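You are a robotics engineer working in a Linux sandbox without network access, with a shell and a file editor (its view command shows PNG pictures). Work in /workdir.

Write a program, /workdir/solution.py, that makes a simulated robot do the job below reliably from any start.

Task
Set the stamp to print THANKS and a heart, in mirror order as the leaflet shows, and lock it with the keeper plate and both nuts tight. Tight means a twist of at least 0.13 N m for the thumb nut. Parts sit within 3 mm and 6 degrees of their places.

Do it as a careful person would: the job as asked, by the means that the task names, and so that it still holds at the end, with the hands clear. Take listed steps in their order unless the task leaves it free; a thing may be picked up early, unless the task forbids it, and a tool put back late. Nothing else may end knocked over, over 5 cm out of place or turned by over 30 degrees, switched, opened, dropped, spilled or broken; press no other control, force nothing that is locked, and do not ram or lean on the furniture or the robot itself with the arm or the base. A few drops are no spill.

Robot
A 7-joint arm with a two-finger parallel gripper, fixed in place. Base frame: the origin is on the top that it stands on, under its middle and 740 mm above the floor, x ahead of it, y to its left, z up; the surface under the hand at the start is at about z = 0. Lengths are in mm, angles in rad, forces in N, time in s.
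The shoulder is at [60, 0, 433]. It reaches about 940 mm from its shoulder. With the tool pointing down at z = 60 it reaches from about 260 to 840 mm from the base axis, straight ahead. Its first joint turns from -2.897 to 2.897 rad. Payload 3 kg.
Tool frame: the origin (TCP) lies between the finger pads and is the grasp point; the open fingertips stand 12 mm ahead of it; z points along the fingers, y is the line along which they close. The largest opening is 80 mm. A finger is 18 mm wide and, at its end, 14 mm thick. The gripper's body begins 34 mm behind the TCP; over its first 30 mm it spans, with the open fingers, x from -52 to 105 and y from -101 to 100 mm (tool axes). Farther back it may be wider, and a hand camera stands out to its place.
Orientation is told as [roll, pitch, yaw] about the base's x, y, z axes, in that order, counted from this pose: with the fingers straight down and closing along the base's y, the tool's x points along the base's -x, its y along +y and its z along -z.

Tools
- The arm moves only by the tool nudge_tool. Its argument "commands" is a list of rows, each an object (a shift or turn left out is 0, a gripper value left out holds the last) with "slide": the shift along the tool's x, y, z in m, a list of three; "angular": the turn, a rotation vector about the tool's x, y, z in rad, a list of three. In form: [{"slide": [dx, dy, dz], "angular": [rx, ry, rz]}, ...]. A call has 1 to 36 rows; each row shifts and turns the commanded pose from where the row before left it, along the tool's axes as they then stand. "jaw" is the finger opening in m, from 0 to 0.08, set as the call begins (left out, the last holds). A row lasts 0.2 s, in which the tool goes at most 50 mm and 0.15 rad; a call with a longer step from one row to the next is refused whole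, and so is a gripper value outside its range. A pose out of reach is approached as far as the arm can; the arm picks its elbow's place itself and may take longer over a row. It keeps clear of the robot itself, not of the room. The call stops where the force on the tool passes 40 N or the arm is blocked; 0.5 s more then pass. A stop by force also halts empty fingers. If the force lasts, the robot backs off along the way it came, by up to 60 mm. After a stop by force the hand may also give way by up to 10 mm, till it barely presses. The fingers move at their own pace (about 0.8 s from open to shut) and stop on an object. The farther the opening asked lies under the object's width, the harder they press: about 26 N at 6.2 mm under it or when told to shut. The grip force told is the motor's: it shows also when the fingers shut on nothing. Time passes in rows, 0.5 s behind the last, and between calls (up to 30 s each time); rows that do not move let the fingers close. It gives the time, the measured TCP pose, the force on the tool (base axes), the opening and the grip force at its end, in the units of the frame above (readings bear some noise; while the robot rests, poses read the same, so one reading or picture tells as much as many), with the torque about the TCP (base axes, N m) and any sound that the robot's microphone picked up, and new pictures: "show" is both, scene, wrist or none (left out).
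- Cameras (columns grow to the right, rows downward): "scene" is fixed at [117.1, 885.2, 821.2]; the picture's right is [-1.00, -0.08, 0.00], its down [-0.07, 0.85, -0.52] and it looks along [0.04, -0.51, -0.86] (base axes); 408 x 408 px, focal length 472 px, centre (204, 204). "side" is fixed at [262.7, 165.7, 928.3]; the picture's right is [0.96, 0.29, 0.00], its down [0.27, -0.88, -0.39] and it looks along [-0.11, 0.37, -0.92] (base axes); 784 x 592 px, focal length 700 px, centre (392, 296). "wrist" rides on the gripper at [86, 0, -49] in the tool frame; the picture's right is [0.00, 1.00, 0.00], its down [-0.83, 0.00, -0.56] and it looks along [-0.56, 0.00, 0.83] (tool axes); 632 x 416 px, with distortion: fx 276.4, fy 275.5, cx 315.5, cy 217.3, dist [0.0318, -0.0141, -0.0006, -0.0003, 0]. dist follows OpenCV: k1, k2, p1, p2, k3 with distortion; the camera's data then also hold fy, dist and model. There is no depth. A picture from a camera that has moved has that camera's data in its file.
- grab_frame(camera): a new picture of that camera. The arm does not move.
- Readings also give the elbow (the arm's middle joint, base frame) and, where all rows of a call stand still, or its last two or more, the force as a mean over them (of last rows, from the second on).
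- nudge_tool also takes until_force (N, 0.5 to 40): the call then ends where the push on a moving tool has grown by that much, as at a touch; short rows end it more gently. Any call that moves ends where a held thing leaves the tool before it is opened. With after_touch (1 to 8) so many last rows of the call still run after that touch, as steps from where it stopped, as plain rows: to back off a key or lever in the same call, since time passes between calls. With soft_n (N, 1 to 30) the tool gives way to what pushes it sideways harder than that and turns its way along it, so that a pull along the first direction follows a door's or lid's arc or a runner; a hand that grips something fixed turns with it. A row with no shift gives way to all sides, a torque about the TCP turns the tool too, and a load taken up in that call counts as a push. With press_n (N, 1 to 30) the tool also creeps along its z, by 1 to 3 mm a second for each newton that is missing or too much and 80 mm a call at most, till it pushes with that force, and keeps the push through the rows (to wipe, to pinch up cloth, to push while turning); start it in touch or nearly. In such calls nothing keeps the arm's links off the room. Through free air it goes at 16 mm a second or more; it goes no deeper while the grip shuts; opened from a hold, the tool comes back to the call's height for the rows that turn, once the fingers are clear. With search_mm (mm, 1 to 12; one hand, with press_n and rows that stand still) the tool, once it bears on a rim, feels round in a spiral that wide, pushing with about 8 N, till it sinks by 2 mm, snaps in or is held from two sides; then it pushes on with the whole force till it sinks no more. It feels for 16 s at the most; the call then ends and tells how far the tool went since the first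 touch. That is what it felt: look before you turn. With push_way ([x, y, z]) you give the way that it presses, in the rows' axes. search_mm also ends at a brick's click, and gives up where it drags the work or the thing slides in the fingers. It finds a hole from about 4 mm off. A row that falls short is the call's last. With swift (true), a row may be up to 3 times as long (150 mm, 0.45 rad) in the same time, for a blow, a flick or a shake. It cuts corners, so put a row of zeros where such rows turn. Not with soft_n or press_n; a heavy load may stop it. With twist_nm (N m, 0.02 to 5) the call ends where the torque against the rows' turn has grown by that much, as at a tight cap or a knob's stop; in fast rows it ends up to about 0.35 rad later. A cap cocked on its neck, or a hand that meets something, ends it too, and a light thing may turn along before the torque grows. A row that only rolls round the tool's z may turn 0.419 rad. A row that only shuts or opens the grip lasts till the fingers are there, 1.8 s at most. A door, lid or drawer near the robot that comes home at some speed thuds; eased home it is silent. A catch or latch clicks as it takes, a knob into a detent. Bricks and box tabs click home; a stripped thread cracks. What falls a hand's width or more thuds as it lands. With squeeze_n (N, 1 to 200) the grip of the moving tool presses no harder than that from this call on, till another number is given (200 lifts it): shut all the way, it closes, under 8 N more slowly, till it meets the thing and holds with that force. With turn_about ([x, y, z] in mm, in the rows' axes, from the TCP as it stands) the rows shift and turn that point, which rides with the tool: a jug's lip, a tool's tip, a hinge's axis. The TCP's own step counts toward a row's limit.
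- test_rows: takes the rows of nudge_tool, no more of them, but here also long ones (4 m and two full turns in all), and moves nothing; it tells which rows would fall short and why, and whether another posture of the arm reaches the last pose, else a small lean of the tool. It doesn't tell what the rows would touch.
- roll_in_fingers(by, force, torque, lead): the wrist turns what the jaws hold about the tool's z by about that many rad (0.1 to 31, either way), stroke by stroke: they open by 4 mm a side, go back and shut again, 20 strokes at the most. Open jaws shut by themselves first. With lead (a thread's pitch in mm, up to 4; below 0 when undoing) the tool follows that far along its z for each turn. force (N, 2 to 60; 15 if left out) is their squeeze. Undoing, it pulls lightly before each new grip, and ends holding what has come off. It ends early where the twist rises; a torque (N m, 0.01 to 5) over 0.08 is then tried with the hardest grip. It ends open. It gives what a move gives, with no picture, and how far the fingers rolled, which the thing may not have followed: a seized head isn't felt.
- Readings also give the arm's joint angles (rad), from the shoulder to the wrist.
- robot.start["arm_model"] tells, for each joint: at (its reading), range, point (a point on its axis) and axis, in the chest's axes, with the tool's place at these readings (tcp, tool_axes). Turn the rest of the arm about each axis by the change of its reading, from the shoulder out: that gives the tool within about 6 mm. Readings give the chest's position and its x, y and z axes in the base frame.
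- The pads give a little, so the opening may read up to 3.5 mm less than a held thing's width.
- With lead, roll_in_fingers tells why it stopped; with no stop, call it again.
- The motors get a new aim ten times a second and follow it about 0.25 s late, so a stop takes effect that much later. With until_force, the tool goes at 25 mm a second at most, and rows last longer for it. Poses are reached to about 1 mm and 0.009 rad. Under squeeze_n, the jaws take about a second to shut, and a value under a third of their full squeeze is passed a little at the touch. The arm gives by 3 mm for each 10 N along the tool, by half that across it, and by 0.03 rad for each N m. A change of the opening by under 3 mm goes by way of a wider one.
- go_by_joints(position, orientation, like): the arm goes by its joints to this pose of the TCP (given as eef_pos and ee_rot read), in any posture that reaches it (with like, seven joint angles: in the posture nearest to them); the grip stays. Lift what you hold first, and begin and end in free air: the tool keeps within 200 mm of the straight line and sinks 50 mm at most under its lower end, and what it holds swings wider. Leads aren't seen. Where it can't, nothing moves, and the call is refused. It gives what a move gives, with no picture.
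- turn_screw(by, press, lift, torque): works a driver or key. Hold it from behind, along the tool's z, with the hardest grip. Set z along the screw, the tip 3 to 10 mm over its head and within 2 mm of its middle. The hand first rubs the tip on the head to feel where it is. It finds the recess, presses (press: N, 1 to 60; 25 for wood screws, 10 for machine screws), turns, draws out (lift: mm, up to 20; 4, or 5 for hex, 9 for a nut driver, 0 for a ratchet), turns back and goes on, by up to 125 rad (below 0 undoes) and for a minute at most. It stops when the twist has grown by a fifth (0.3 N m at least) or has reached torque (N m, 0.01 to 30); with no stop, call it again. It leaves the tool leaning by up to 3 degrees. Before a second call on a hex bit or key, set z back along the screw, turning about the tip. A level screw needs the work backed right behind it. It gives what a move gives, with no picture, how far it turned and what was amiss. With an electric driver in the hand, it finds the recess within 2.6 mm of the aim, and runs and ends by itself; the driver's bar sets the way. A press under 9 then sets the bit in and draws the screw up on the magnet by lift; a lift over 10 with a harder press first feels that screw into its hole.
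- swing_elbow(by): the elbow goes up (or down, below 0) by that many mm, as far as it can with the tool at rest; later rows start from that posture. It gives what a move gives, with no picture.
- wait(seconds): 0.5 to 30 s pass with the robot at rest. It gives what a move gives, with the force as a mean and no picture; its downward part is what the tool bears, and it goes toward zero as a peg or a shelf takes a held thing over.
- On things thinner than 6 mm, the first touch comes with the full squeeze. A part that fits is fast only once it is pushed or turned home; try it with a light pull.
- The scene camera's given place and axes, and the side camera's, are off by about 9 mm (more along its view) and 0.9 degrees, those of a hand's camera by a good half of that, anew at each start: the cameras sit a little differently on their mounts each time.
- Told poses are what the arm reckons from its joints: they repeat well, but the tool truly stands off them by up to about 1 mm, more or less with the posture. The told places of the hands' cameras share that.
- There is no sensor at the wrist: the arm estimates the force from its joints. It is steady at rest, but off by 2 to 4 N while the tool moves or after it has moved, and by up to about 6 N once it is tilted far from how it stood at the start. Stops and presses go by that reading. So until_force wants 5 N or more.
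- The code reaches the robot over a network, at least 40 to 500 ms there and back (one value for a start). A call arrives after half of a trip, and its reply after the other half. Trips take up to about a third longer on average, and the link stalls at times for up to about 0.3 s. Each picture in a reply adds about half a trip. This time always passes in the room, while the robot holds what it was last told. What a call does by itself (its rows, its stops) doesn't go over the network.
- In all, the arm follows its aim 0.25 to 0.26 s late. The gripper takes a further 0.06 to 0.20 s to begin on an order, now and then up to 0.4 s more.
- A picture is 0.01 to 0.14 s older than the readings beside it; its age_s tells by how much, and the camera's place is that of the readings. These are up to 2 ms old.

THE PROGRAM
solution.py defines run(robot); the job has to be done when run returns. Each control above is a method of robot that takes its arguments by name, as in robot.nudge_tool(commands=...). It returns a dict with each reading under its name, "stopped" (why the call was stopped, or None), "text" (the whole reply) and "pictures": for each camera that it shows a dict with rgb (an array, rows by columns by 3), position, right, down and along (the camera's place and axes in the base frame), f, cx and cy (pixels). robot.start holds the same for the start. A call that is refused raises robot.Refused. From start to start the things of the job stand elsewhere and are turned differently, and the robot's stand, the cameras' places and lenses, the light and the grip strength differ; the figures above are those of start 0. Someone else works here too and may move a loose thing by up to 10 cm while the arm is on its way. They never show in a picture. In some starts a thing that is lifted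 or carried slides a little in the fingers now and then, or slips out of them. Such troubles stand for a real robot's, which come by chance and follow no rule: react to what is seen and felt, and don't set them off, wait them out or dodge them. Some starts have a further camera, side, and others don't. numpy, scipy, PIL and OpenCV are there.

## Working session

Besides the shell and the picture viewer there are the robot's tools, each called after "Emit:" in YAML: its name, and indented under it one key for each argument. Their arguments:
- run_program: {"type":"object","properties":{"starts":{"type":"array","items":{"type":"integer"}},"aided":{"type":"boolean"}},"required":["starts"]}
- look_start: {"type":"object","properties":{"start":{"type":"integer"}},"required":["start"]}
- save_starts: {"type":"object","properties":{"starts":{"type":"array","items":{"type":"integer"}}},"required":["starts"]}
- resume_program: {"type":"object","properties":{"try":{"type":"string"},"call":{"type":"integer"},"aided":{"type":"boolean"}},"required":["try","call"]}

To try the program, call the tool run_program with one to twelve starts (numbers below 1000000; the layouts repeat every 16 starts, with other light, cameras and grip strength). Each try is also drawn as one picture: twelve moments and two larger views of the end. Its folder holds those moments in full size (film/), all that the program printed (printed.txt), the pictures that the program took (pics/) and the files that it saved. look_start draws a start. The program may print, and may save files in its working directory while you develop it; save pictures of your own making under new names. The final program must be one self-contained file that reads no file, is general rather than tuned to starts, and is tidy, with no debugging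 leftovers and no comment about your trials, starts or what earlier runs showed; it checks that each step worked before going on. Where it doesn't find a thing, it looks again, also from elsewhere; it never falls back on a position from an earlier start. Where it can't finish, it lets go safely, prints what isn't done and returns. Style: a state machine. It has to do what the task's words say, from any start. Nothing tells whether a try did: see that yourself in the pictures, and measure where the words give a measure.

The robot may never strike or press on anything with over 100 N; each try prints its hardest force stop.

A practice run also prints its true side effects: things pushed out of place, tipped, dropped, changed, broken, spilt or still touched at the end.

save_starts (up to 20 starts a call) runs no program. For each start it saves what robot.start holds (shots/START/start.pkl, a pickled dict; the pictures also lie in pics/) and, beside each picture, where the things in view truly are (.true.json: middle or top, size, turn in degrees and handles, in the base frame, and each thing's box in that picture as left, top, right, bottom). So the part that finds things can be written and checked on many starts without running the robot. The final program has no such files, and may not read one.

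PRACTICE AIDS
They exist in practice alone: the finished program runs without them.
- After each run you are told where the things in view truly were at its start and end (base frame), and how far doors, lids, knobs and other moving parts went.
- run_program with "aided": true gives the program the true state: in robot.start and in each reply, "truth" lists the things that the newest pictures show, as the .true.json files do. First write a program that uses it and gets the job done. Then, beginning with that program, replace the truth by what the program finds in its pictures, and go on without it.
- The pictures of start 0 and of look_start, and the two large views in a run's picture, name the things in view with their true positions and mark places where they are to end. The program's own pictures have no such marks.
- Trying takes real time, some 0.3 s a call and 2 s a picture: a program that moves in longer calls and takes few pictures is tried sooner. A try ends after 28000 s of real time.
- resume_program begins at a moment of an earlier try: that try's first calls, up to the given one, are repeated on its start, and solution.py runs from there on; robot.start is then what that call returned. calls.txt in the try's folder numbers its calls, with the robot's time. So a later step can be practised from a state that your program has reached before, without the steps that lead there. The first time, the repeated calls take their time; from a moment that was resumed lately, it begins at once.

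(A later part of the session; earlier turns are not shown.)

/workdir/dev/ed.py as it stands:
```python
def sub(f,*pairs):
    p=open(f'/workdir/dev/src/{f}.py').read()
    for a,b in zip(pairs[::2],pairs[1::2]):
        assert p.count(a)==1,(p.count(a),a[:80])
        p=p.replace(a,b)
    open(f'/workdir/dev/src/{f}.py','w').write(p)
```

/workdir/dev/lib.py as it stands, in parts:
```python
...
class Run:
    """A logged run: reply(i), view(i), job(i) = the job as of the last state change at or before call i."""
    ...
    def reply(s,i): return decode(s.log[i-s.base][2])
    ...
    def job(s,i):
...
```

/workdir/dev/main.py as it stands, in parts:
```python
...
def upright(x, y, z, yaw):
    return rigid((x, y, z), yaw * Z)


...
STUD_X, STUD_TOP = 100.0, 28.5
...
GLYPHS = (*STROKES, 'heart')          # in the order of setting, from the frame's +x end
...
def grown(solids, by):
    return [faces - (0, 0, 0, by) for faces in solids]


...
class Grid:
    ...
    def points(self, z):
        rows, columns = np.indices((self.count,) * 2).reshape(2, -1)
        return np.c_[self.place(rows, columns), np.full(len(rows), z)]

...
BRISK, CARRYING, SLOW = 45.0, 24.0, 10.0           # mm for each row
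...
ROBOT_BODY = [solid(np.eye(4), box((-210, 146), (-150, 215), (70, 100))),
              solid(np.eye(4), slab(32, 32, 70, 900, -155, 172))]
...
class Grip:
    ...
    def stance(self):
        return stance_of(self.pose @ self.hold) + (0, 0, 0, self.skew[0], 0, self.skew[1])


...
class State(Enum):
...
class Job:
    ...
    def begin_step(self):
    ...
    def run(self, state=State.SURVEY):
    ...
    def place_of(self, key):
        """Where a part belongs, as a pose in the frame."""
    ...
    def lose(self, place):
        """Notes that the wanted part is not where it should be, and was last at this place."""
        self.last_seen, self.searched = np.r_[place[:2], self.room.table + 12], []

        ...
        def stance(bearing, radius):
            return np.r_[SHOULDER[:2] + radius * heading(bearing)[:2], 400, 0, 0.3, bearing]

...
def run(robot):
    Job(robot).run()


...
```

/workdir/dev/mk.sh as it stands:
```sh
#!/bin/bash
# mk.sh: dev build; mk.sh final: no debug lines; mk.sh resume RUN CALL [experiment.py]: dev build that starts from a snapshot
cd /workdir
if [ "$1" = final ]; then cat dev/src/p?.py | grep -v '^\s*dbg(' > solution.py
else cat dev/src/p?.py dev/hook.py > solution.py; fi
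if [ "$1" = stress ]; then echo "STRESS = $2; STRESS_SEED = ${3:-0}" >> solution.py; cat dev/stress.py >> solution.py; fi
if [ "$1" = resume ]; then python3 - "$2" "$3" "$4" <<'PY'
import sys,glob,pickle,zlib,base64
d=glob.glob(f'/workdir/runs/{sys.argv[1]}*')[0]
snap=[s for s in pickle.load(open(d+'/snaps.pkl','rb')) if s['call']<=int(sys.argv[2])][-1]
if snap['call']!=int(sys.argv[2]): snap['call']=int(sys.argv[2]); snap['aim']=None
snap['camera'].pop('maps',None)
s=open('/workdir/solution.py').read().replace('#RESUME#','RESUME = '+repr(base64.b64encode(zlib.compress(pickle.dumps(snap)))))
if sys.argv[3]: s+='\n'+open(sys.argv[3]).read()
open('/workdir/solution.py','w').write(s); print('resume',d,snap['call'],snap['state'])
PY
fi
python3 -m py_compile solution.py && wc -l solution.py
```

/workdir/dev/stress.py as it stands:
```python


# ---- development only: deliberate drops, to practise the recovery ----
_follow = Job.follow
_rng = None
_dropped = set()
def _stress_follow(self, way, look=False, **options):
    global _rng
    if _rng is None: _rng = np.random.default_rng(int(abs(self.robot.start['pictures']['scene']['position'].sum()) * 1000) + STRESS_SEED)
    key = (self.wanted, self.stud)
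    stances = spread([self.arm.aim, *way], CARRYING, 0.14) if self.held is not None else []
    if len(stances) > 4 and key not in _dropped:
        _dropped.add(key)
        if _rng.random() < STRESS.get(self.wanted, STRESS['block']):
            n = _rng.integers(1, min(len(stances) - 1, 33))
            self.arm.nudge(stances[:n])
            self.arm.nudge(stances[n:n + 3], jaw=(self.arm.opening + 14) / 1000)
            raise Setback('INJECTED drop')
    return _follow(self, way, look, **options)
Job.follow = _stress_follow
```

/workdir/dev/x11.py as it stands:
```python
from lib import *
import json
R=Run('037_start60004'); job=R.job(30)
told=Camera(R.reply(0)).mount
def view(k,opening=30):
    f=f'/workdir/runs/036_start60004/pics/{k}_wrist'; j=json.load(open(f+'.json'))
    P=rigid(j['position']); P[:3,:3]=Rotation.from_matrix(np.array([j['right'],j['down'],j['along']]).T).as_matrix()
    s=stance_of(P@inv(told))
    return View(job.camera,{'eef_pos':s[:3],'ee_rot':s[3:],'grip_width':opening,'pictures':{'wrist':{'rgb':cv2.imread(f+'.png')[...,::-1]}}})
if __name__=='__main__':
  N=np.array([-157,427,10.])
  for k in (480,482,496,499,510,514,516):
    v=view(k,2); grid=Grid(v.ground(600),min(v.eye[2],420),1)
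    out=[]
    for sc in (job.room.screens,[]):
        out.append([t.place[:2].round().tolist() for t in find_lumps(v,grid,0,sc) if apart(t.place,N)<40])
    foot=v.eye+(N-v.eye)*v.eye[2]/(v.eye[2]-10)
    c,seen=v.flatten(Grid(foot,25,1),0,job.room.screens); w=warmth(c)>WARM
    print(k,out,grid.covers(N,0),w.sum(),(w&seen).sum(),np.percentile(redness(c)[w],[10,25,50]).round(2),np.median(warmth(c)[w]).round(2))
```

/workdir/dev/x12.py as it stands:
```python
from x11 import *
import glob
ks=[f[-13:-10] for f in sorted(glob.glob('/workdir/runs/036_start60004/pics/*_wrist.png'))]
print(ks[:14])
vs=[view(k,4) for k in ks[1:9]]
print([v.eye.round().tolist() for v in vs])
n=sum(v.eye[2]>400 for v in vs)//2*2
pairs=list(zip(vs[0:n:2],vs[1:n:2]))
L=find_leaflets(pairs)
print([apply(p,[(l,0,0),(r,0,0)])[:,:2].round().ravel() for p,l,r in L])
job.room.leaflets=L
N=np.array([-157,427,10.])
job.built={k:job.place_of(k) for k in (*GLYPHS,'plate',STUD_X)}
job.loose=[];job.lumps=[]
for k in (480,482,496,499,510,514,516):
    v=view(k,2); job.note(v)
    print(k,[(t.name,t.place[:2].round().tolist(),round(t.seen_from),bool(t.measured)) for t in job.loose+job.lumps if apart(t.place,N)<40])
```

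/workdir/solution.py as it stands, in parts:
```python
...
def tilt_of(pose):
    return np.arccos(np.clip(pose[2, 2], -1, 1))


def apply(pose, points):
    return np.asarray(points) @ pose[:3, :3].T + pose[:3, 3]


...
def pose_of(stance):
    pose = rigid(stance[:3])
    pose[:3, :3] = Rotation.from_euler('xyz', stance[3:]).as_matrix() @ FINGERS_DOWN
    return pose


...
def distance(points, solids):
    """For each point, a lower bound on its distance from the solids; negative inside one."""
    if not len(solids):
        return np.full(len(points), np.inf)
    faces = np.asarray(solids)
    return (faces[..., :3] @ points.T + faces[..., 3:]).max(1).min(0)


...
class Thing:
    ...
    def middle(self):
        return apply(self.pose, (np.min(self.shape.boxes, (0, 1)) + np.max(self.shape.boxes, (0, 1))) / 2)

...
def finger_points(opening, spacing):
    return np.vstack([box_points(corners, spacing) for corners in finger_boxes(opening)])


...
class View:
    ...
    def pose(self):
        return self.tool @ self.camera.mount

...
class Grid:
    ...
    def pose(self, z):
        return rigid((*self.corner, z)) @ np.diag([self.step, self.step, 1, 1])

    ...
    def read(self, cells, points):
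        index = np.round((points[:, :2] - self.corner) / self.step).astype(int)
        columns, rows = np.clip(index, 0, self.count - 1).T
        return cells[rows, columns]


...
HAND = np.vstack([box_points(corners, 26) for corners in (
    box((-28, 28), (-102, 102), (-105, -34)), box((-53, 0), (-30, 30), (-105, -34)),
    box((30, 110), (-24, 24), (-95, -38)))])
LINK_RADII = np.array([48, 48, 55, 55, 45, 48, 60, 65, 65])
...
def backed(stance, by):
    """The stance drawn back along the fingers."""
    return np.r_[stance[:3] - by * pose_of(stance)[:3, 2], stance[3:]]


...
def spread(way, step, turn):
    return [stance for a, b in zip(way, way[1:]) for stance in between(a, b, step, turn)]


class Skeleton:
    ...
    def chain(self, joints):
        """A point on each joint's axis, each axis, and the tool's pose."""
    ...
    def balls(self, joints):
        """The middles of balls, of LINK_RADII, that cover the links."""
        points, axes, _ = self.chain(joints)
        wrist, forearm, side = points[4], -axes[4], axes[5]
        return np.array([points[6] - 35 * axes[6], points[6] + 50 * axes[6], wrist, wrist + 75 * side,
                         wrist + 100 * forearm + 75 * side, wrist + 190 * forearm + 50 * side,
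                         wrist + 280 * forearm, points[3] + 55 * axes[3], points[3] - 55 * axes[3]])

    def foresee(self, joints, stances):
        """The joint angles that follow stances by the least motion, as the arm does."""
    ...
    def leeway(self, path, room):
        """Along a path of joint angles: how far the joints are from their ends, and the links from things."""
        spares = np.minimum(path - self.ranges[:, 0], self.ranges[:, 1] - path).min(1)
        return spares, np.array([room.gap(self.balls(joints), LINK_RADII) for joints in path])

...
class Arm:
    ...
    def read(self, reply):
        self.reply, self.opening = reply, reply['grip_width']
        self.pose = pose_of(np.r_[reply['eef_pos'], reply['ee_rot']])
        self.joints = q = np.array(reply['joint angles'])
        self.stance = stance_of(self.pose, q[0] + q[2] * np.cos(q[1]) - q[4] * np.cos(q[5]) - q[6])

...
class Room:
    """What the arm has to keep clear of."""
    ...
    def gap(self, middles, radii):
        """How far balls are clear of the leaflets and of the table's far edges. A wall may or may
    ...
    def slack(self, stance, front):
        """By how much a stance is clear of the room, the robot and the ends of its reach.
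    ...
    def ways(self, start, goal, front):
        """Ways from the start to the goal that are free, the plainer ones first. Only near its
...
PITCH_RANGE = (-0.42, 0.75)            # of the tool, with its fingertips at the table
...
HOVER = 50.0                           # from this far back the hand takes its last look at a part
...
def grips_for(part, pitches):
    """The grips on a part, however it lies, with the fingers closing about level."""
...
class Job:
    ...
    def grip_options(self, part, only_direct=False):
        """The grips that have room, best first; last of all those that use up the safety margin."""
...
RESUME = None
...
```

```bash
cd /workdir/dev; cp -r src old/src_v2; python3 - <<'E'
from ed import sub
sub('p3', """        self.margin = 28.0             # kept from the leaflets
""", """        self.margin = 28.0             # kept from the leaflets
        self.veil = VEIL
""", """        \"\"\"The leaflets and the robot, a little enlarged: nothing is looked for behind these.\"\"\"
        return grown(self.solids + ROBOT_BODY, 6)""", """        \"\"\"The leaflets and the robot, enlarged by the veil: nothing is looked for behind these.\"\"\"
        return grown(self.solids + ROBOT_BODY, self.veil)""",
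"""BRISK, CARRYING""", """VEIL, THIN_VEIL = 6.0, -14.0           # the thin one shows what lies right against a leaflet
BRISK, CARRYING""")
sub('p4', """        self.effort = self.attempts = 0
""", """        self.effort = self.attempts = 0
        self.room.veil = VEIL
""", """        made out yet, and then the whole table.\"\"\"""", """        made out yet, and then the whole table; and all that once more, right up to the leaflets.\"\"\"""",
"""                return State.EXAMINE
        return State.GIVE_UP
""", """                return State.EXAMINE
        if self.room.veil == THIN_VEIL:
            return State.GIVE_UP
        self.room.veil, self.searched = THIN_VEIL, []
        return State.SEARCH
""")
E
cat >> x12.py <<'E'
open('/workdir/dev/x13.py','w').write(f'''
def experiment(job):
    job.room.leaflets=[(np.array(p),l,r) for p,l,r in {[(p.tolist(),float(l),float(r)) for p,l,r in L]}]
    job.built={{k:job.place_of(k) for k in (*GLYPHS,'plate',STUD_X)}}
    job.twists={{STUD_X:0.2}}; job.loose=[]; job.lumps=[]; job.held=None; job.part=None
    job.frame.pose=upright(32,437,job.room.table,np.radians(45.3))
    job.begin_step(); job.wanted,job.stud='nut',-STUD_X
    job.lose(job.arm.stance[:3]); job.spot=(job.last_seen,245)
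    job.run(State.EXAMINE)
''')
E
python3 x12.py >/dev/null 2>&1; cd ..; dev/mk.sh resume 037_start60004 432 dev/x13.py
```

```text
resume /workdir/runs/037_start60004 432 GIVE_UP
2321 solution.py
```

Emit:
resume_program:
  try: "036_start60004"
  call: 432

```text
start 60004: the program ran to its end; ended at 1185 s after 404 calls; force stops 0; side effects: none; picture: runs/038_start60004/film.png
truly, at the start (base frame, mm): stamp frame middle [32.0, 437.0, 14.0], turned 46.0 degrees; letter t block middle [-325.0, 448.0, 13.0], turned -48.0 degrees; letter h block middle [194.0, 573.0, 13.0], turned 34.0 degrees; letter a block middle [-83.0, 440.0, 13.0], turned 18.0 degrees; letter n block middle [252.0, 517.0, 13.0], turned 23.0 degrees; letter k block middle [-108.0, 259.0, 13.0], turned 15.0 degrees; letter s block middle [121.0, 563.0, 13.0], turned -119.0 degrees; heart block middle [33.0, 535.0, 13.0], turned -166.0 degrees; keeper plate middle [119.0, 367.0, 15.0], turned 46.0 degrees; thumb nut middle [-159.0, 334.0, 6.0], turned 20.0 degrees; thumb nut middle [254.0, 417.0, 6.0], turned -65.0 degrees; leaflet middle [-85.0, 665.0, 133.0], turned 49.0 degrees; plate rest middle [119.0, 367.0, 6.0], turned 46.0 degrees; tall diamond tile middle [-275.0, 261.0, 11.0], turned 50.0 degrees; low diamond tile middle [-219.0, 204.0, 7.0], turned 38.0 degrees
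truly, at the end (base frame, mm): stamp frame middle [32.0, 437.0, 14.0], turned 45.0 degrees; letter t block middle [70.0, 476.0, 21.0], turned 45.0 degrees; letter h block middle [58.0, 463.0, 21.0], turned 45.0 degrees; letter a block middle [45.0, 450.0, 21.0], turned 45.0 degrees; letter n block middle [32.0, 438.0, 21.0], turned 45.0 degrees; letter k block middle [20.0, 425.0, 21.0], turned 45.0 degrees; letter s block middle [7.0, 412.0, 21.0], turned -135.0 degrees; heart block middle [-5.0, 399.0, 21.0], turned 45.0 degrees; keeper plate middle [31.0, 437.0, 16.0], turned 45.0 degrees; thumb nut middle [-157.0, 427.0, 10.0], turned -24.0 degrees; thumb nut middle [103.0, 508.0, 24.0], turned -101.0 degrees; leaflet middle [-85.0, 665.0, 133.0], turned 49.0 degrees
Setback in APPROACH: no grip has room
Setback in APPROACH: no grip has room
Setback in APPROACH: no grip has room
Setback in APPROACH: no grip has room
Setback in APPROACH: no grip has room
Setback in APPROACH: no grip has room
Setback in APPROACH: no grip has room
Setback in APPROACH: no grip has room
Setback in APPROACH: no grip has room
Setback in APPROACH: no grip has room
Setback in APPROACH: no grip has room
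Setback in APPROACH: no grip has room
Setback in APPROACH: no grip has room
Setback in APPROACH: no grip has room
Setback in APPROACH: no grip has room
Not done: the second nut
```

```bash
cd /workdir; grep -v "STATE\|lumps" runs/038_start60004/dbg.txt | cut -c1-150 | head -24; grep -c "STATE EXAMINE" runs/038_start60004/dbg.txt; cp dev/final_v2.py solution.py; md5sum solution.py
```

```text
[515]    unwind [ 1.86  0.09  0.26  2.41  0.21  0.64 -1.63] [-210.2   414.2   278.      0.     -0.15    3.59]
[515]    unwind [ 1.86  0.09  0.26  2.41  0.21  0.64 -1.63] [-210.2   414.2   278.      0.     -0.15    3.59]
[523]    measure nut [-157.97  424.37    0.28] 0.32 0.0 0.56
[523]    pose [-156.71  427.26   10.35] 89.39 10.08 0.79 0.98
[523]    unwind [ 2.35  0.47 -0.25  2.52 -0.09  0.06  0.94] [-164.2   411.1   118.3    -0.     -0.16    1.28]
[528] SETBACK no grip has room
[531]    measure nut [-159.17  422.47    0.28] 0.22 0.0 0.72
[531]    unwind [ 2.24  0.48 -0.19  2.49 -0.32  0.08  1.12] [-164.9   413.4   113.7    -0.     -0.15    1.28]
[536] SETBACK no grip has room
[539]    measure nut [-159.14  422.52    0.28] 0.58 0.0 0.49
[594]    unwind [ 0.22  0.48  1.84  2.51 -0.54  1.    0.41] [-133.1   366.5   309.8     0.      0.15    2.07]
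[701]    unwind [ 2.    0.1   0.05  2.19 -0.    0.85 -0.01] [-192.9   480.8   338.4     0.      0.      2.07]
[701]    unwind [ 2.    0.1   0.05  2.19 -0.    0.85 -0.01] [-192.9   480.8   338.4     0.      0.      2.07]
[701]    unwind [ 2.    0.1   0.05  2.19 -0.    0.85 -0.01] [-192.9   480.8   338.4     0.      0.      2.07]
[705]    unwind [-0.51  0.74  1.9   2.62 -0.89  1.15 -0.18] [136.9  370.9  308.9   -0.     0.14   2.25]
[710]    unwind [ 1.31  0.1   0.06  2.2  -0.    0.84 -0.88] [170.   531.4  337.5   -0.    -0.     2.25]
[718]    unwind [ 1.21  0.63 -0.07  1.44  0.04  1.23 -0.03] [333.1  627.4  310.3    0.     0.15   1.17]
[723]    unwind [ 1.21  0.1  -0.05  2.2   0.01  0.84 -0.02] [277.3  497.9  337.9    0.    -0.     1.17]
[729]    measure nut [-158.    424.32    0.28] 0.01 0.0 0.56
[733]    pose [-156.46  427.13   10.66] 90.93 10.38 0.82 0.97
[733]    unwind [ 1.35  0.57  0.58  2.39 -1.26  0.41 -1.3 ] [-157.1   412.5   118.2     0.      0.15    4.34]
[738] SETBACK no grip has room
[741]    measure nut [-154.26  432.09   10.38] 64.95 88.69 0.98
[741]    unwind [ 1.95  0.48  0.02  2.45 -0.83  0.16 -1.56] [-158.1   411.2   114.1     0.      0.15    4.35]
35
171352545d33a048cff9ae9e2c4b1dca  solution.py
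```

```bash
cd /workdir; dev/mk.sh >/dev/null; cd dev; cat > x14.py <<'E'
from lib import *
R=Run('038_start60004'); job=R.job(523)
part=[t for t in job.loose if t.name=='nut'][0]; print(part.middle.round(1),np.degrees(tilt_of(part.pose)).round(), part.pose[:3,2].round(2), job.room.margin)
true=Room(); true.margin=0; true.leaflets=[(upright(-85+99*np.sin(np.radians(49)),665-99*np.cos(np.radians(49)),0,np.radians(49)),-210,210)]
rows=[]
for g in grips_for(part,(0,0.25,-0.25,-0.12,0.5,*PITCH_RANGE)):
    f=finger_points(g.opening,30); s=g.stance
    rows.append((job.room.slack(s,f),job.room.slack(backed(s,HOVER),f),true.gap(apply(pose_of(s),np.vstack([HAND,finger_points(g.opening,5)])),0),g.cost,g.opening,g.width,*s))
A=np.array(rows); np.set_printoptions(precision=1,suppress=True,linewidth=160); print(len(A)); print(A[np.argsort(-A[:,0])][:9])
print(len(list(job.grip_options(part))))
E
python3 x14.py; cp final_v2.py ../solution.py
```

```text
[-156.7  427.3   10.5] 89.0 [-0.4  -0.92  0.01] 14.0
1008
[[ -13.9    0.     1.4   24.2   37.4   20.4 -156.7  427.3   23.3    0.     0.2    4.3]
 [ -13.9    0.     1.3   19.5   37.4   20.4 -156.7  427.3   23.3   -0.    -0.2    1.2]
 [ -13.9    0.     1.4   24.2   37.4   20.4 -156.7  427.3   23.3    0.     0.2    4.3]
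 [ -13.9    0.     1.3   19.5   37.4   20.4 -156.7  427.3   23.3   -0.    -0.2    1.2]
 [ -15.2    0.     1.3   20.6   28.4   20.4 -156.7  427.3   23.3   -0.    -0.2    1.2]
 [ -15.2    0.     1.4   25.3   28.4   20.4 -156.7  427.3   23.3    0.     0.2    4.3]
 [ -15.2    0.     1.3   20.6   28.4   20.4 -156.7  427.3   23.3   -0.    -0.2    1.2]
 [ -15.2    0.     1.4   25.3   28.4   20.4 -156.7  427.3   23.3    0.     0.2    4.3]
 [ -15.3    4.3    5.2   17.3   37.4   20.4 -156.7  427.3   20.1   -0.    -0.4    1.2]]
68
```

```bash
cd /workdir; dev/mk.sh >/dev/null; cd dev; cat >> x14.py <<'E'
print('---')
import itertools
for call in (523,528):
  job.arm.read(R.reply(call)); job.arm.aim=job.arm.stance; seen=set()
  print(call,job.arm.joints.round(2))
  for g in itertools.islice(job.grip_options(part),68):
    key=tuple(g.stance[3:].round(1))
    if key in seen: continue
    seen.add(key)
    front=job.front(g.opening); goal=backed(g.stance,HOVER)
    floor=min(0,job.room.slack(goal,front),job.room.slack(g.stance,front))
    ws=list(itertools.islice(job.room.ways(job.arm.stance,goal,front),8)); out=[]
    for w in ws[:2]:
        path=job.arm.skeleton.foresee(job.arm.joints,spread([job.arm.stance,*w,g.stance],22,0.08))
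        sp,ga=job.arm.skeleton.leeway(path,job.room); out.append((round(sp.min(),2),round(ga.min()),[round(q,2) for q in path[-1].tolist()]))
    print(key,round(floor),len(ws),out[:1])
E
python3 x14.py | sed -n '/---/,$p' | sed 's/np.float64//g' | cut -c1-170 | head -24; cp final_v2.py ../solution.py
```

```text
---
523 [ 2.4  0.5 -0.2  2.5 -0.1  0.1  0.9]
((-0.0), (-0.4), (1.2)) -15 8 [((0.03), -24, [2.72, 0.95, -0.49, 2.37, 0.04, -0.25, 1.25])]
((-0.0), (-0.2), (1.2)) -14 8 [((0.34), -22, [2.44, 0.82, -0.31, 2.36, -0.03, -0.14, 1.11])]
((0.0), (0.5), (4.3)) -16 8 [((0.51), -24, [1.9, 0.79, 0.13, 2.18, -1.93, 0.48, -0.43])]
((0.0), (0.2), (4.3)) -14 8 [((0.43), -21, [2.29, 0.81, -0.33, 2.22, -1.21, -0.04, -1.02])]
((-0.0), (-0.1), (1.2)) -19 8 [((0.51), -23, [2.22, 0.78, -0.14, 2.33, -0.02, -0.03, 0.99])]
((0.0), (0.7), (4.3)) -175 8 [((0.51), -24, [2.26, 0.8, -0.09, 2.2, -1.97, 0.62, -0.16])]
528 [ 2.1  0.1 -0.1  2.2  0.   0.8  0.8]
((-0.0), (-0.4), (1.2)) -15 8 [((-0.01), -24, [2.78, 1.01, -0.68, 2.32, -0.66, -0.26, 1.92])]
((-0.0), (-0.2), (1.2)) -14 8 [((0.38), -22, [2.43, 0.82, -0.36, 2.35, -0.35, -0.14, 1.39])]
((0.0), (0.5), (4.3)) -16 8 [((0.61), -24, [2.11, 0.79, -0.07, 2.16, -1.9, 0.36, -0.36])]
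((0.0), (0.2), (4.3)) -14 8 [((0.49), -22, [2.36, 0.82, -0.39, 2.26, -1.01, -0.09, -1.17])]
((-0.0), (-0.1), (1.2)) -19 8 [((0.54), -23, [2.21, 0.78, -0.14, 2.33, -0.11, -0.03, 1.06])]
((0.0), (0.7), (4.3)) -175 8 [((0.43), -24, [2.38, 0.81, -0.2, 2.19, -1.95, 0.55, -0.12])]
```

```bash
cd /workdir; dev/mk.sh >/dev/null; cd dev; cat >> x14.py <<'E'
print('+++')
g=[g for g in job.grip_options(part) if abs(g.stance[4]+0.25)<0.02][0]
front=job.front(g.opening); w=next(job.room.ways(job.arm.stance,backed(g.stance,HOVER),front))
path=job.arm.skeleton.foresee(job.arm.joints,spread([job.arm.stance,*w,g.stance],22,0.08))
print(job.arm.skeleton.leeway(path,job.room)[1].round())
B=job.arm.skeleton.balls(path[-1])
for b,r in zip(B,LINK_RADII): print(b.round(),r,[round(distance(b[None],[s])[0]-r-14) for s in job.room.solids],round(job.room.gap(b[None],r)))
print(job.arm.skeleton.chain(path[-1])[0].round()[4:], job.arm.skeleton.chain(path[-1])[2][:3,3].round())
E
python3 x14.py | sed -n '/+++/,$p' | cut -c1-170; cp final_v2.py ../solution.py
```

```text
+++
[ 24.  24.  24.  25.  25.  26.  25.  24.  23.  25.  23.  18.  12.   6.  -3. -13. -22.]
[-170.  396.  154.] 48 [25, 140] 25
[-162.  415.   72.] 48 [-22, 159] -22
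[-104.  331.  220.] 55 [131, 148] 28
[-145.  271.  202.] 55 [129, 151] 30
[-166.  256.  298.] 45 [181, 206] 30
[-171.  263.  391.] 48 [218, 242] 28
[-163.  290.  490.] 60 [246, 268] 26
[-181.  176.  576.] 65 [336, 365] 37
[-94. 237. 605.] 65 [373, 395] 40
[[-104.  331.  220.]
 [-104.  331.  220.]
 [-167.  404.  120.]] [-157.  427.   23.]
```

```bash
cd /workdir/dev; python3 - <<'E'
from ed import sub
sub('p3', "points[6] - 35 * axes[6], points[6] + 50 * axes[6], wrist,", "points[6] - 35 * axes[6], points[6] - 105 * axes[6], wrist,",
 "that cover the links.\"\"\"", "that cover the links behind the hand.\"\"\"")
E
cd ..; dev/mk.sh resume 037_start60004 432 dev/x13.py
```

```text
resume /workdir/runs/037_start60004 432 GIVE_UP
2321 solution.py
```

Emit:
resume_program:
  try: "036_start60004"
  call: 432

```text
start 60004: the program ran to its end; ended at 1041 s after 361 calls; force stops 0; side effects: none; picture: runs/039_start60004/film.png
truly, at the start (base frame, mm): stamp frame middle [32.0, 437.0, 14.0], turned 46.0 degrees; letter t block middle [-325.0, 448.0, 13.0], turned -48.0 degrees; letter h block middle [194.0, 573.0, 13.0], turned 34.0 degrees; letter a block middle [-83.0, 440.0, 13.0], turned 18.0 degrees; letter n block middle [252.0, 517.0, 13.0], turned 23.0 degrees; letter k block middle [-108.0, 259.0, 13.0], turned 15.0 degrees; letter s block middle [121.0, 563.0, 13.0], turned -119.0 degrees; heart block middle [33.0, 535.0, 13.0], turned -166.0 degrees; keeper plate middle [119.0, 367.0, 15.0], turned 46.0 degrees; thumb nut middle [-159.0, 334.0, 6.0], turned 20.0 degrees; thumb nut middle [254.0, 417.0, 6.0], turned -65.0 degrees; leaflet middle [-85.0, 665.0, 133.0], turned 49.0 degrees; plate rest middle [119.0, 367.0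, 6.0], turned 46.0 degrees; tall diamond tile middle [-275.0, 261.0, 11.0], turned 50.0 degrees; low diamond tile middle [-219.0, 204.0, 7.0], turned 38.0 degrees
truly, at the end (base frame, mm): stamp frame middle [33.0, 436.0, 14.0], turned 46.0 degrees; letter t block middle [71.0, 476.0, 21.0], turned 46.0 degrees; letter h block middle [58.0, 463.0, 21.0], turned 46.0 degrees; letter a block middle [46.0, 450.0, 21.0], turned 46.0 degrees; letter n block middle [33.0, 437.0, 21.0], turned 46.0 degrees; letter k block middle [21.0, 424.0, 21.0], turned 46.0 degrees; letter s block middle [8.0, 411.0, 21.0], turned -134.0 degrees; heart block middle [-4.0, 398.0, 21.0], turned 46.0 degrees; keeper plate middle [32.0, 436.0, 16.0], turned 46.0 degrees; thumb nut middle [-36.0, 364.0, 24.0], turned -60.0 degrees; thumb nut middle [103.0, 508.0, 24.0], turned -100.0 degrees; plate rest middle [119.0, 367.0, 6.0], turned 46.0 degrees; leaflet middle [-85.0, 665.0, 133.0], turned 49.0 degrees; low diamond tile middle [-219.0, 204.0, 7.0], turned 38.0 degrees; tall diamond tile middle [-162.0, 148.0, 11.0], turned 47.0 degrees; tall diamond tile middle [-275.0, 261.0, 11.0], turned 50.0 degrees
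Setback in EXAMINE: stopped in row 12: the arm was blocked (arm near the robot's body); the commanded pose is now the measured one
Twist on the first nut: about 0.20 N m
Twist on the second nut: about 0.23 N m
The stamp is set and locked.
```

```bash
cd /workdir; dev/mk.sh final; diff dev/final_v2.py solution.py; grep -c "dbg\|pickle\|open(\|RESUME" solution.py; awk 'length>120' solution.py | wc -l; cp solution.py dev/final_v3.py; md5sum solution.py
```

```text
2217 solution.py
875a876
> VEIL, THIN_VEIL = 6.0, -14.0           # the thin one shows what lies right against a leaflet
946c947
<         """The middles of balls, of LINK_RADII, that cover the links."""
---
>         """The middles of balls, of LINK_RADII, that cover the links behind the hand."""
949c950
<         return np.array([points[6] - 35 * axes[6], points[6] + 50 * axes[6], wrist, wrist + 75 * side,
---
>         return np.array([points[6] - 35 * axes[6], points[6] - 105 * axes[6], wrist, wrist + 75 * side,
1087a1089
>         self.veil = VEIL
1097,1098c1099,1100
<         """The leaflets and the robot, a little enlarged: nothing is looked for behind these."""
<         return grown(self.solids + ROBOT_BODY, 6)
---
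>         """The leaflets and the robot, enlarged by the veil: nothing is looked for behind these."""
>         return grown(self.solids + ROBOT_BODY, self.veil)
1339a1342
>         self.room.veil = VEIL
1706c1709
<         made out yet, and then the whole table."""
---
>         made out yet, and then the whole table; and all that once more, right up to the leaflets."""
1721c1724,1727
<         return State.GIVE_UP
---
>         if self.room.veil == THIN_VEIL:
>             return State.GIVE_UP
>         self.room.veil, self.searched = THIN_VEIL, []
>         return State.SEARCH
0
0
b499af18c69ca2f4917e34cc7fb6fbca  solution.py
```

Emit:
run_program:
  starts: [100000,110002,120003,130004,140006,150007]

```text
start 100000: the program ran to its end; ended at 842 s after 534 calls; force stops 0; side effects: none; picture: runs/040_start100000/film.png
truly, at the start (base frame, mm): stamp frame middle [55.0, 495.0, 14.0], turned 43.0 degrees; letter t block middle [-93.0, 341.0, 13.0], turned 156.0 degrees; letter h block middle [274.0, 478.0, 13.0], turned 168.0 degrees; letter a block middle [-121.0, 439.0, 13.0], turned 164.0 degrees; letter n block middle [357.0, 388.0, 13.0], turned -107.0 degrees; letter k block middle [-59.0, 397.0, 13.0], turned -144.0 degrees; letter s block middle [190.0, 709.0, 13.0], turned 139.0 degrees; heart block middle [-78.0, 479.0, 13.0], turned -110.0 degrees; keeper plate middle [77.0, 392.0, 15.0], turned 44.0 degrees; thumb nut middle [-31.0, 513.0, 6.0], turned -39.0 degrees; thumb nut middle [329.0, 608.0, 6.0], turned -148.0 degrees
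truly, at the end (base frame, mm): stamp frame middle [57.0, 494.0, 14.0], turned 43.0 degrees; letter t block middle [97.0, 532.0, 21.0], turned 43.0 degrees; letter h block middle [83.0, 520.0, 21.0], turned 43.0 degrees; letter a block middle [70.0, 507.0, 21.0], turned 43.0 degrees; letter n block middle [57.0, 495.0, 21.0], turned 43.0 degrees; letter k block middle [44.0, 483.0, 21.0], turned 43.0 degrees; letter s block middle [31.0, 470.0, 21.0], turned 43.0 degrees; heart block middle [17.0, 457.0, 21.0], turned 43.0 degrees; keeper plate middle [56.0, 494.0, 16.0], turned 43.0 degrees; thumb nut middle [129.0, 563.0, 24.0], turned -53.0 degrees; thumb nut middle [-16.0, 426.0, 24.0], turned -173.0 degrees; plate rest middle [77.0, 392.0, 6.0], turned 44.0 degrees; leaflet middle [-104.0, 669.0, 133.0], turned 42.0 degrees; low diamond tile middle [-183.0, 240.0, 7.0], turned 38.0 degrees; tall diamond tile middle [-240.0, 296.0, 11.0], turned 50.0 degrees; tall diamond tile middle [-127.0, 183.0, 11.0], turned 47.0 degrees
Twist on the first nut: about 0.32 N m
Twist on the second nut: about 0.19 N m
The stamp is set and locked.

start 110002: the program ran to its end; ended at 464 s after 224 calls; force stops 0; side effects: none; picture: runs/040_start110002/film.png
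truly, at the start (base frame, mm): stamp frame middle [158.0, 600.0, 14.0], turned -131.0 degrees; letter t block middle [241.0, 556.0, 13.0], turned -173.0 degrees; letter h block middle [310.0, 734.0, 13.0], turned -26.0 degrees; letter a block middle [41.0, 433.0, 13.0], turned -29.0 degrees; letter n block middle [459.0, 638.0, 13.0], turned 47.0 degrees; letter k block middle [-49.0, 389.0, 13.0], turned 9.0 degrees; letter s block middle [244.0, 802.0, 13.0], turned -143.0 degrees; heart block middle [-178.0, 432.0, 13.0], turned 4.0 degrees; keeper plate middle [297.0, 470.0, 15.0], turned 28.0 degrees; thumb nut middle [183.0, 314.0, 6.0], turned 31.0 degrees; thumb nut middle [294.0, 610.0, 6.0], turned 128.0 degrees; plate rest middle [297.0, 470.0, 6.0], turned 28.0 degrees; leaflet middle [-24.0, 683.0, 133.0], turned 52.0 degrees; tall diamond tile middle [-21.0, 218.0, 11.0], turned 47.0 degrees; low diamond tile middle [-77.0, 275.0, 7.0], turned 38.0 degrees
truly, at the end (base frame, mm): stamp frame middle [158.0, 600.0, 14.0], turned -131.0 degrees; letter t block middle [194.0, 642.0, 21.0], turned 49.0 degrees; letter h block middle [182.0, 628.0, 21.0], turned -131.0 degrees; letter a block middle [171.0, 614.0, 21.0], turned 49.0 degrees; letter n block middle [159.0, 601.0, 21.0], turned 49.0 degrees; letter k block middle [147.0, 587.0, 21.0], turned 49.0 degrees; letter s block middle [135.0, 573.0, 21.0], turned -131.0 degrees; heart block middle [-241.0, 471.0, 13.0], turned 1.0 degrees; keeper plate middle [297.0, 470.0, 15.0], turned 28.0 degrees; thumb nut middle [183.0, 314.0, 6.0], turned 31.0 degrees; thumb nut middle [294.0, 610.0, 6.0], turned 128.0 degrees
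Setback in GRIP: the fingers shut to 0.0 mm
Setback in APPROACH: no grip has room
Setback in APPROACH: no grip has room
Setback in APPROACH: no grip has room
Setback in APPROACH: no grip has room
Setback in APPROACH: no grip has room
Setback in APPROACH: no grip has room
Setback in APPROACH: no grip has room
Setback in APPROACH: no grip has room
Setback in APPROACH: no grip has room
Setback in APPROACH: no grip has room
Setback in APPROACH: no grip has room
Setback in APPROACH: no grip has room
Setback in APPROACH: no grip has room
Setback in APPROACH: no grip has room
Setback in APPROACH: no grip has room
Setback in APPROACH: no grip has room
Setback in APPROACH: no grip has room
Setback in APPROACH: no grip has room
Setback in APPROACH: no grip has room
Setback in APPROACH: no grip has room
Setback in APPROACH: no grip has room
Setback in APPROACH: no grip has room
Not done: the heart block, the plate, the first nut, the second nut

start 120003: the program ran to its end; ended at 802 s after 507 calls; force stops 0; side effects: none; picture: runs/040_start120003/film.png
truly, at the start (base frame, mm): stamp frame middle [143.0, 507.0, 14.0], turned 42.0 degrees; letter t block middle [41.0, 533.0, 13.0], turned -180.0 degrees; letter h block middle [391.0, 646.0, 13.0], turned -44.0 degrees; letter a block middle [91.0, 578.0, 13.0], turned 70.0 degrees; letter n block middle [313.0, 340.0, 13.0], turned 70.0 degrees; letter k block middle [-62.0, 420.0, 13.0], turned 164.0 degrees; letter s block middle [247.0, 681.0, 13.0], turned -140.0 degrees; heart block middle [-24.0, 463.0, 13.0], turned 39.0 degrees; keeper plate middle [263.0, 486.0, 15.0], turned 39.0 degrees; thumb nut middle [340.0, 406.0, 6.0], turned 139.0 degrees; thumb nut middle [129.0,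 632.0, 6.0], turned 128.0 degrees; tall diamond tile middle [-134.0, 332.0, 11.0], turned 50.0 degrees; low diamond tile middle [-77.0, 275.0, 7.0], turned 38.0 degrees; low diamond tile middle [-204.0, 261.0, 7.0], turned 48.0 degrees; low diamond tile middle [-148.0, 204.0, 7.0], turned 41.0 degrees; tall diamond tile middle [-21.0, 218.0, 11.0], turned 47.0 degrees
truly, at the end (base frame, mm): stamp frame middle [144.0, 508.0, 14.0], turned 41.0 degrees; letter t block middle [185.0, 544.0, 21.0], turned 41.0 degrees; letter h block middle [171.0, 532.0, 21.0], turned -139.0 degrees; letter a block middle [158.0, 520.0, 21.0], turned 41.0 degrees; letter n block middle [144.0, 508.0, 21.0], turned 41.0 degrees; letter k block middle [131.0, 496.0, 21.0], turned 41.0 degrees; letter s block middle [117.0, 485.0, 21.0], turned 41.0 degrees; heart block middle [103.0, 472.0, 21.0], turned 41.0 degrees; keeper plate middle [144.0, 508.0, 16.0], turned 41.0 degrees; thumb nut middle [68.0, 442.0, 24.0], turned 105.0 degrees; thumb nut middle [219.0, 573.0, 24.0], turned 86.0 degrees; plate rest middle [263.0, 485.0, 6.0], turned 39.0 degrees; leaflet middle [-7.0, 709.0, 133.0], turned 52.0 degrees; low diamond tile middle [-77.0, 275.0, 7.0], turned 38.0 degrees; tall diamond tile middle [-134.0, 332.0, 11.0], turned 50.0 degrees; tall diamond tile middle [-21.0, 218.0, 11.0], turned 47.0 degrees
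Setback in SET_PLATE: stopped in row 7: the held thing left the tool; the commanded pose is now the measured one
Twist on the first nut: about 0.29 N m
Twist on the second nut: about 0.29 N m
The stamp is set and locked.

start 130004: the program ran to its end; ended at 917 s after 557 calls; force stops 0; side effects: none; picture: runs/040_start130004/film.png
truly, at the start (base frame, mm): stamp frame middle [32.0, 437.0, 14.0], turned 46.0 degrees; letter t block middle [-325.0, 448.0, 13.0], turned -48.0 degrees; letter h block middle [195.0, 572.0, 13.0], turned 34.0 degrees; letter a block middle [-83.0, 440.0, 13.0], turned 18.0 degrees; letter n block middle [252.0, 517.0, 13.0], turned 23.0 degrees; letter k block middle [-108.0, 259.0, 13.0], turned 15.0 degrees; letter s block middle [121.0, 563.0, 13.0], turned -119.0 degrees; heart block middle [33.0, 535.0, 13.0], turned -166.0 degrees; keeper plate middle [119.0, 367.0, 15.0], turned 46.0 degrees; thumb nut middle [-158.0, 334.0, 6.0], turned 20.0 degrees; thumb nut middle [254.0, 416.0, 6.0], turned -65.0 degrees; plate rest middle [119.0, 367.0, 6.0], turned 46.0 degrees
truly, at the end (base frame, mm): stamp frame middle [35.0, 437.0, 14.0], turned 47.0 degrees; letter t block middle [73.0, 477.0, 21.0], turned 47.0 degrees; letter h block middle [60.0, 463.0, 21.0], turned 47.0 degrees; letter a block middle [48.0, 450.0, 21.0], turned 47.0 degrees; letter n block middle [36.0, 437.0, 21.0], turned 47.0 degrees; letter k block middle [23.0, 424.0, 21.0], turned 47.0 degrees; letter s block middle [11.0, 411.0, 21.0], turned -133.0 degrees; heart block middle [-1.0, 398.0, 21.0], turned 47.0 degrees; keeper plate middle [36.0, 437.0, 16.0], turned 47.0 degrees; thumb nut middle [-33.0, 364.0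, 24.0], turned -17.0 degrees; thumb nut middle [104.0, 510.0, 24.0], turned -101.0 degrees; plate rest middle [119.0, 367.0, 6.0], turned 46.0 degrees; leaflet middle [-85.0, 665.0, 133.0], turned 49.0 degrees; low diamond tile middle [-218.0, 204.0, 7.0], turned 38.0 degrees; tall diamond tile middle [-162.0, 148.0, 11.0], turned 47.0 degrees; tall diamond tile middle [-275.0, 261.0, 11.0], turned 50.0 degrees
Setback in SET_PLATE: the part does not go down into its place
Twist on the first nut: about 0.21 N m
Twist on the second nut: about 0.28 N m
The stamp is set and locked.

start 140006: the program ran to its end; ended at 763 s after 533 calls; force stops 0; side effects: none; picture: runs/040_start140006/film.png
truly, at the start (base frame, mm): stamp frame middle [57.0, 458.0, 14.0], turned 45.0 degrees; letter t block middle [-158.0, 398.0, 13.0], turned 99.0 degrees; letter h block middle [222.0, 343.0, 13.0], turned 30.0 degrees; letter a block middle [-44.0, 515.0, 13.0], turned 155.0 degrees; letter n block middle [330.0, 586.0, 13.0], turned 2.0 degrees; letter k block middle [-80.0, 335.0, 13.0], turned 58.0 degrees; letter s block middle [120.0, 626.0, 13.0], turned -179.0 degrees; heart block middle [-110.0, 475.0, 13.0], turned 102.0 degrees; keeper plate middle [131.0, 420.0, 15.0], turned 45.0 degrees; thumb nut middle [7.0, 541.0, 6.0], turned -58.0 degrees; thumb nut middle [199.0, 587.0, 6.0], turned 75.0 degrees; plate rest middle [131.0, 420.0, 6.0], turned 45.0 degrees
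truly, at the end (base frame, mm): stamp frame middle [57.0, 457.0, 14.0], turned 45.0 degrees; letter t block middle [96.0, 497.0, 21.0], turned 45.0 degrees; letter h block middle [83.0, 484.0, 21.0], turned 45.0 degrees; letter a block middle [71.0, 471.0, 21.0], turned 45.0 degrees; letter n block middle [58.0, 458.0, 21.0], turned 45.0 degrees; letter k block middle [45.0, 445.0, 21.0], turned 45.0 degrees; letter s block middle [33.0, 433.0, 21.0], turned -135.0 degrees; heart block middle [19.0, 419.0, 21.0], turned 45.0 degrees; keeper plate middle [57.0, 458.0, 16.0], turned 45.0 degrees; thumb nut middle [128.0, 528.0, 24.0], turned -75.0 degrees; thumb nut middle [-13.0, 386.0, 24.0], turned 65.0 degrees; plate rest middle [132.0, 420.0, 6.0], turned 45.0 degrees; leaflet middle [-122.0, 684.0, 133.0], turned 46.0 degrees; low diamond tile middle [-183.0, 240.0, 7.0], turned 38.0 degrees; tall diamond tile middle [-127.0, 183.0, 11.0], turned 47.0 degrees; tall diamond tile middle [-240.0, 296.0, 11.0], turned 50.0 degrees
Twist on the first nut: about 0.18 N m
Twist on the second nut: about 0.16 N m
The stamp is set and locked.

start 150007: the program ran to its end; ended at 866 s after 544 calls; force stops 0; side effects: none; picture: runs/040_start150007/film.png
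truly, at the start (base frame, mm): stamp frame middle [107.0, 461.0, 14.0], turned 48.0 degrees; letter t block middle [-32.0, 365.0, 13.0], turned 96.0 degrees; letter h block middle [238.0, 661.0, 13.0], turned -145.0 degrees; letter a block middle [72.0, 539.0, 13.0], turned -39.0 degrees; letter n block middle [251.0, 501.0, 13.0], turned -158.0 degrees; letter k block middle [-118.0, 401.0, 13.0], turned -119.0 degrees; letter s block middle [306.0, 353.0, 13.0], turned -81.0 degrees; heart block middle [-117.0, 295.0, 13.0], turned 151.0 degrees; keeper plate middle [87.0, 309.0, 15.0], turned 46.0 degrees; thumb nut middle [118.0, 611.0, 6.0], turned 161.0 degrees; thumb nut middle [216.0, 619.0, 6.0], turned -131.0 degrees; plate rest middle [87.0, 309.0, 6.0], turned 46.0 degrees
truly, at the end (base frame, mm): stamp frame middle [108.0, 463.0, 14.0], turned 48.0 degrees; letter t block middle [145.0, 504.0, 21.0], turned 48.0 degrees; letter h block middle [133.0, 490.0, 21.0], turned 47.0 degrees; letter a block middle [121.0, 477.0, 21.0], turned 47.0 degrees; letter n block middle [109.0, 464.0, 21.0], turned -132.0 degrees; letter k block middle [96.0, 450.0, 21.0], turned 48.0 degrees; letter s block middle [84.0, 437.0, 21.0], turned -133.0 degrees; heart block middle [71.0, 422.0, 21.0], turned 47.0 degrees; keeper plate middle [109.0, 463.0, 16.0], turned 47.0 degrees; thumb nut middle [41.0, 389.0, 24.0], turned 135.0 degrees; thumb nut middle [176.0, 536.0, 24.0], turned -172.0 degrees; plate rest middle [87.0, 310.0, 6.0], turned 46.0 degrees; leaflet middle [-22.0, 674.0, 133.0], turned 41.0 degrees; low diamond tile middle [-148.0, 204.0, 7.0], turned 38.0 degrees; tall diamond tile middle [-204.0, 261.0, 11.0], turned 50.0 degrees
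Twist on the first nut: about 0.22 N m
Twist on the second nut: about 0.19 N m
The stamp is set and locked.
```

```bash
cd /workdir && md5sum solution.py dev/final_v3.py && ls runs | tail -12 && ls runs/040_start110002 && cat runs/040_start110002/printed.txt | tail -50
```

```text
b499af18c69ca2f4917e34cc7fb6fbca  solution.py
b499af18c69ca2f4917e34cc7fb6fbca  dev/final_v3.py
036_start80006
036_start90007
037_start60004
037_start80006
038_start60004
039_start60004
040_start100000
040_start110002
040_start120003
040_start130004
040_start140006
040_start150007
calls.txt
film
film.png
pics
printed.txt
solution.py
Setback in GRIP: the fingers shut to 0.0 mm
Setback in APPROACH: no grip has room
Setback in APPROACH: no grip has room
Setback in APPROACH: no grip has room
Setback in APPROACH: no grip has room
Setback in APPROACH: no grip has room
Setback in APPROACH: no grip has room
Setback in APPROACH: no grip has room
Setback in APPROACH: no grip has room
Setback in APPROACH: no grip has room
Setback in APPROACH: no grip has room
Setback in APPROACH: no grip has room
Setback in APPROACH: no grip has room
Setback in APPROACH: no grip has room
Setback in APPROACH: no grip has room
Setback in APPROACH: no grip has room
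Setback in APPROACH: no grip has room
Setback in APPROACH: no grip has room
Setback in APPROACH: no grip has room
Setback in APPROACH: no grip has room
Setback in APPROACH: no grip has room
Setback in APPROACH: no grip has room
Setback in APPROACH: no grip has room
Not done: the heart block, the plate, the first nut, the second nut
```

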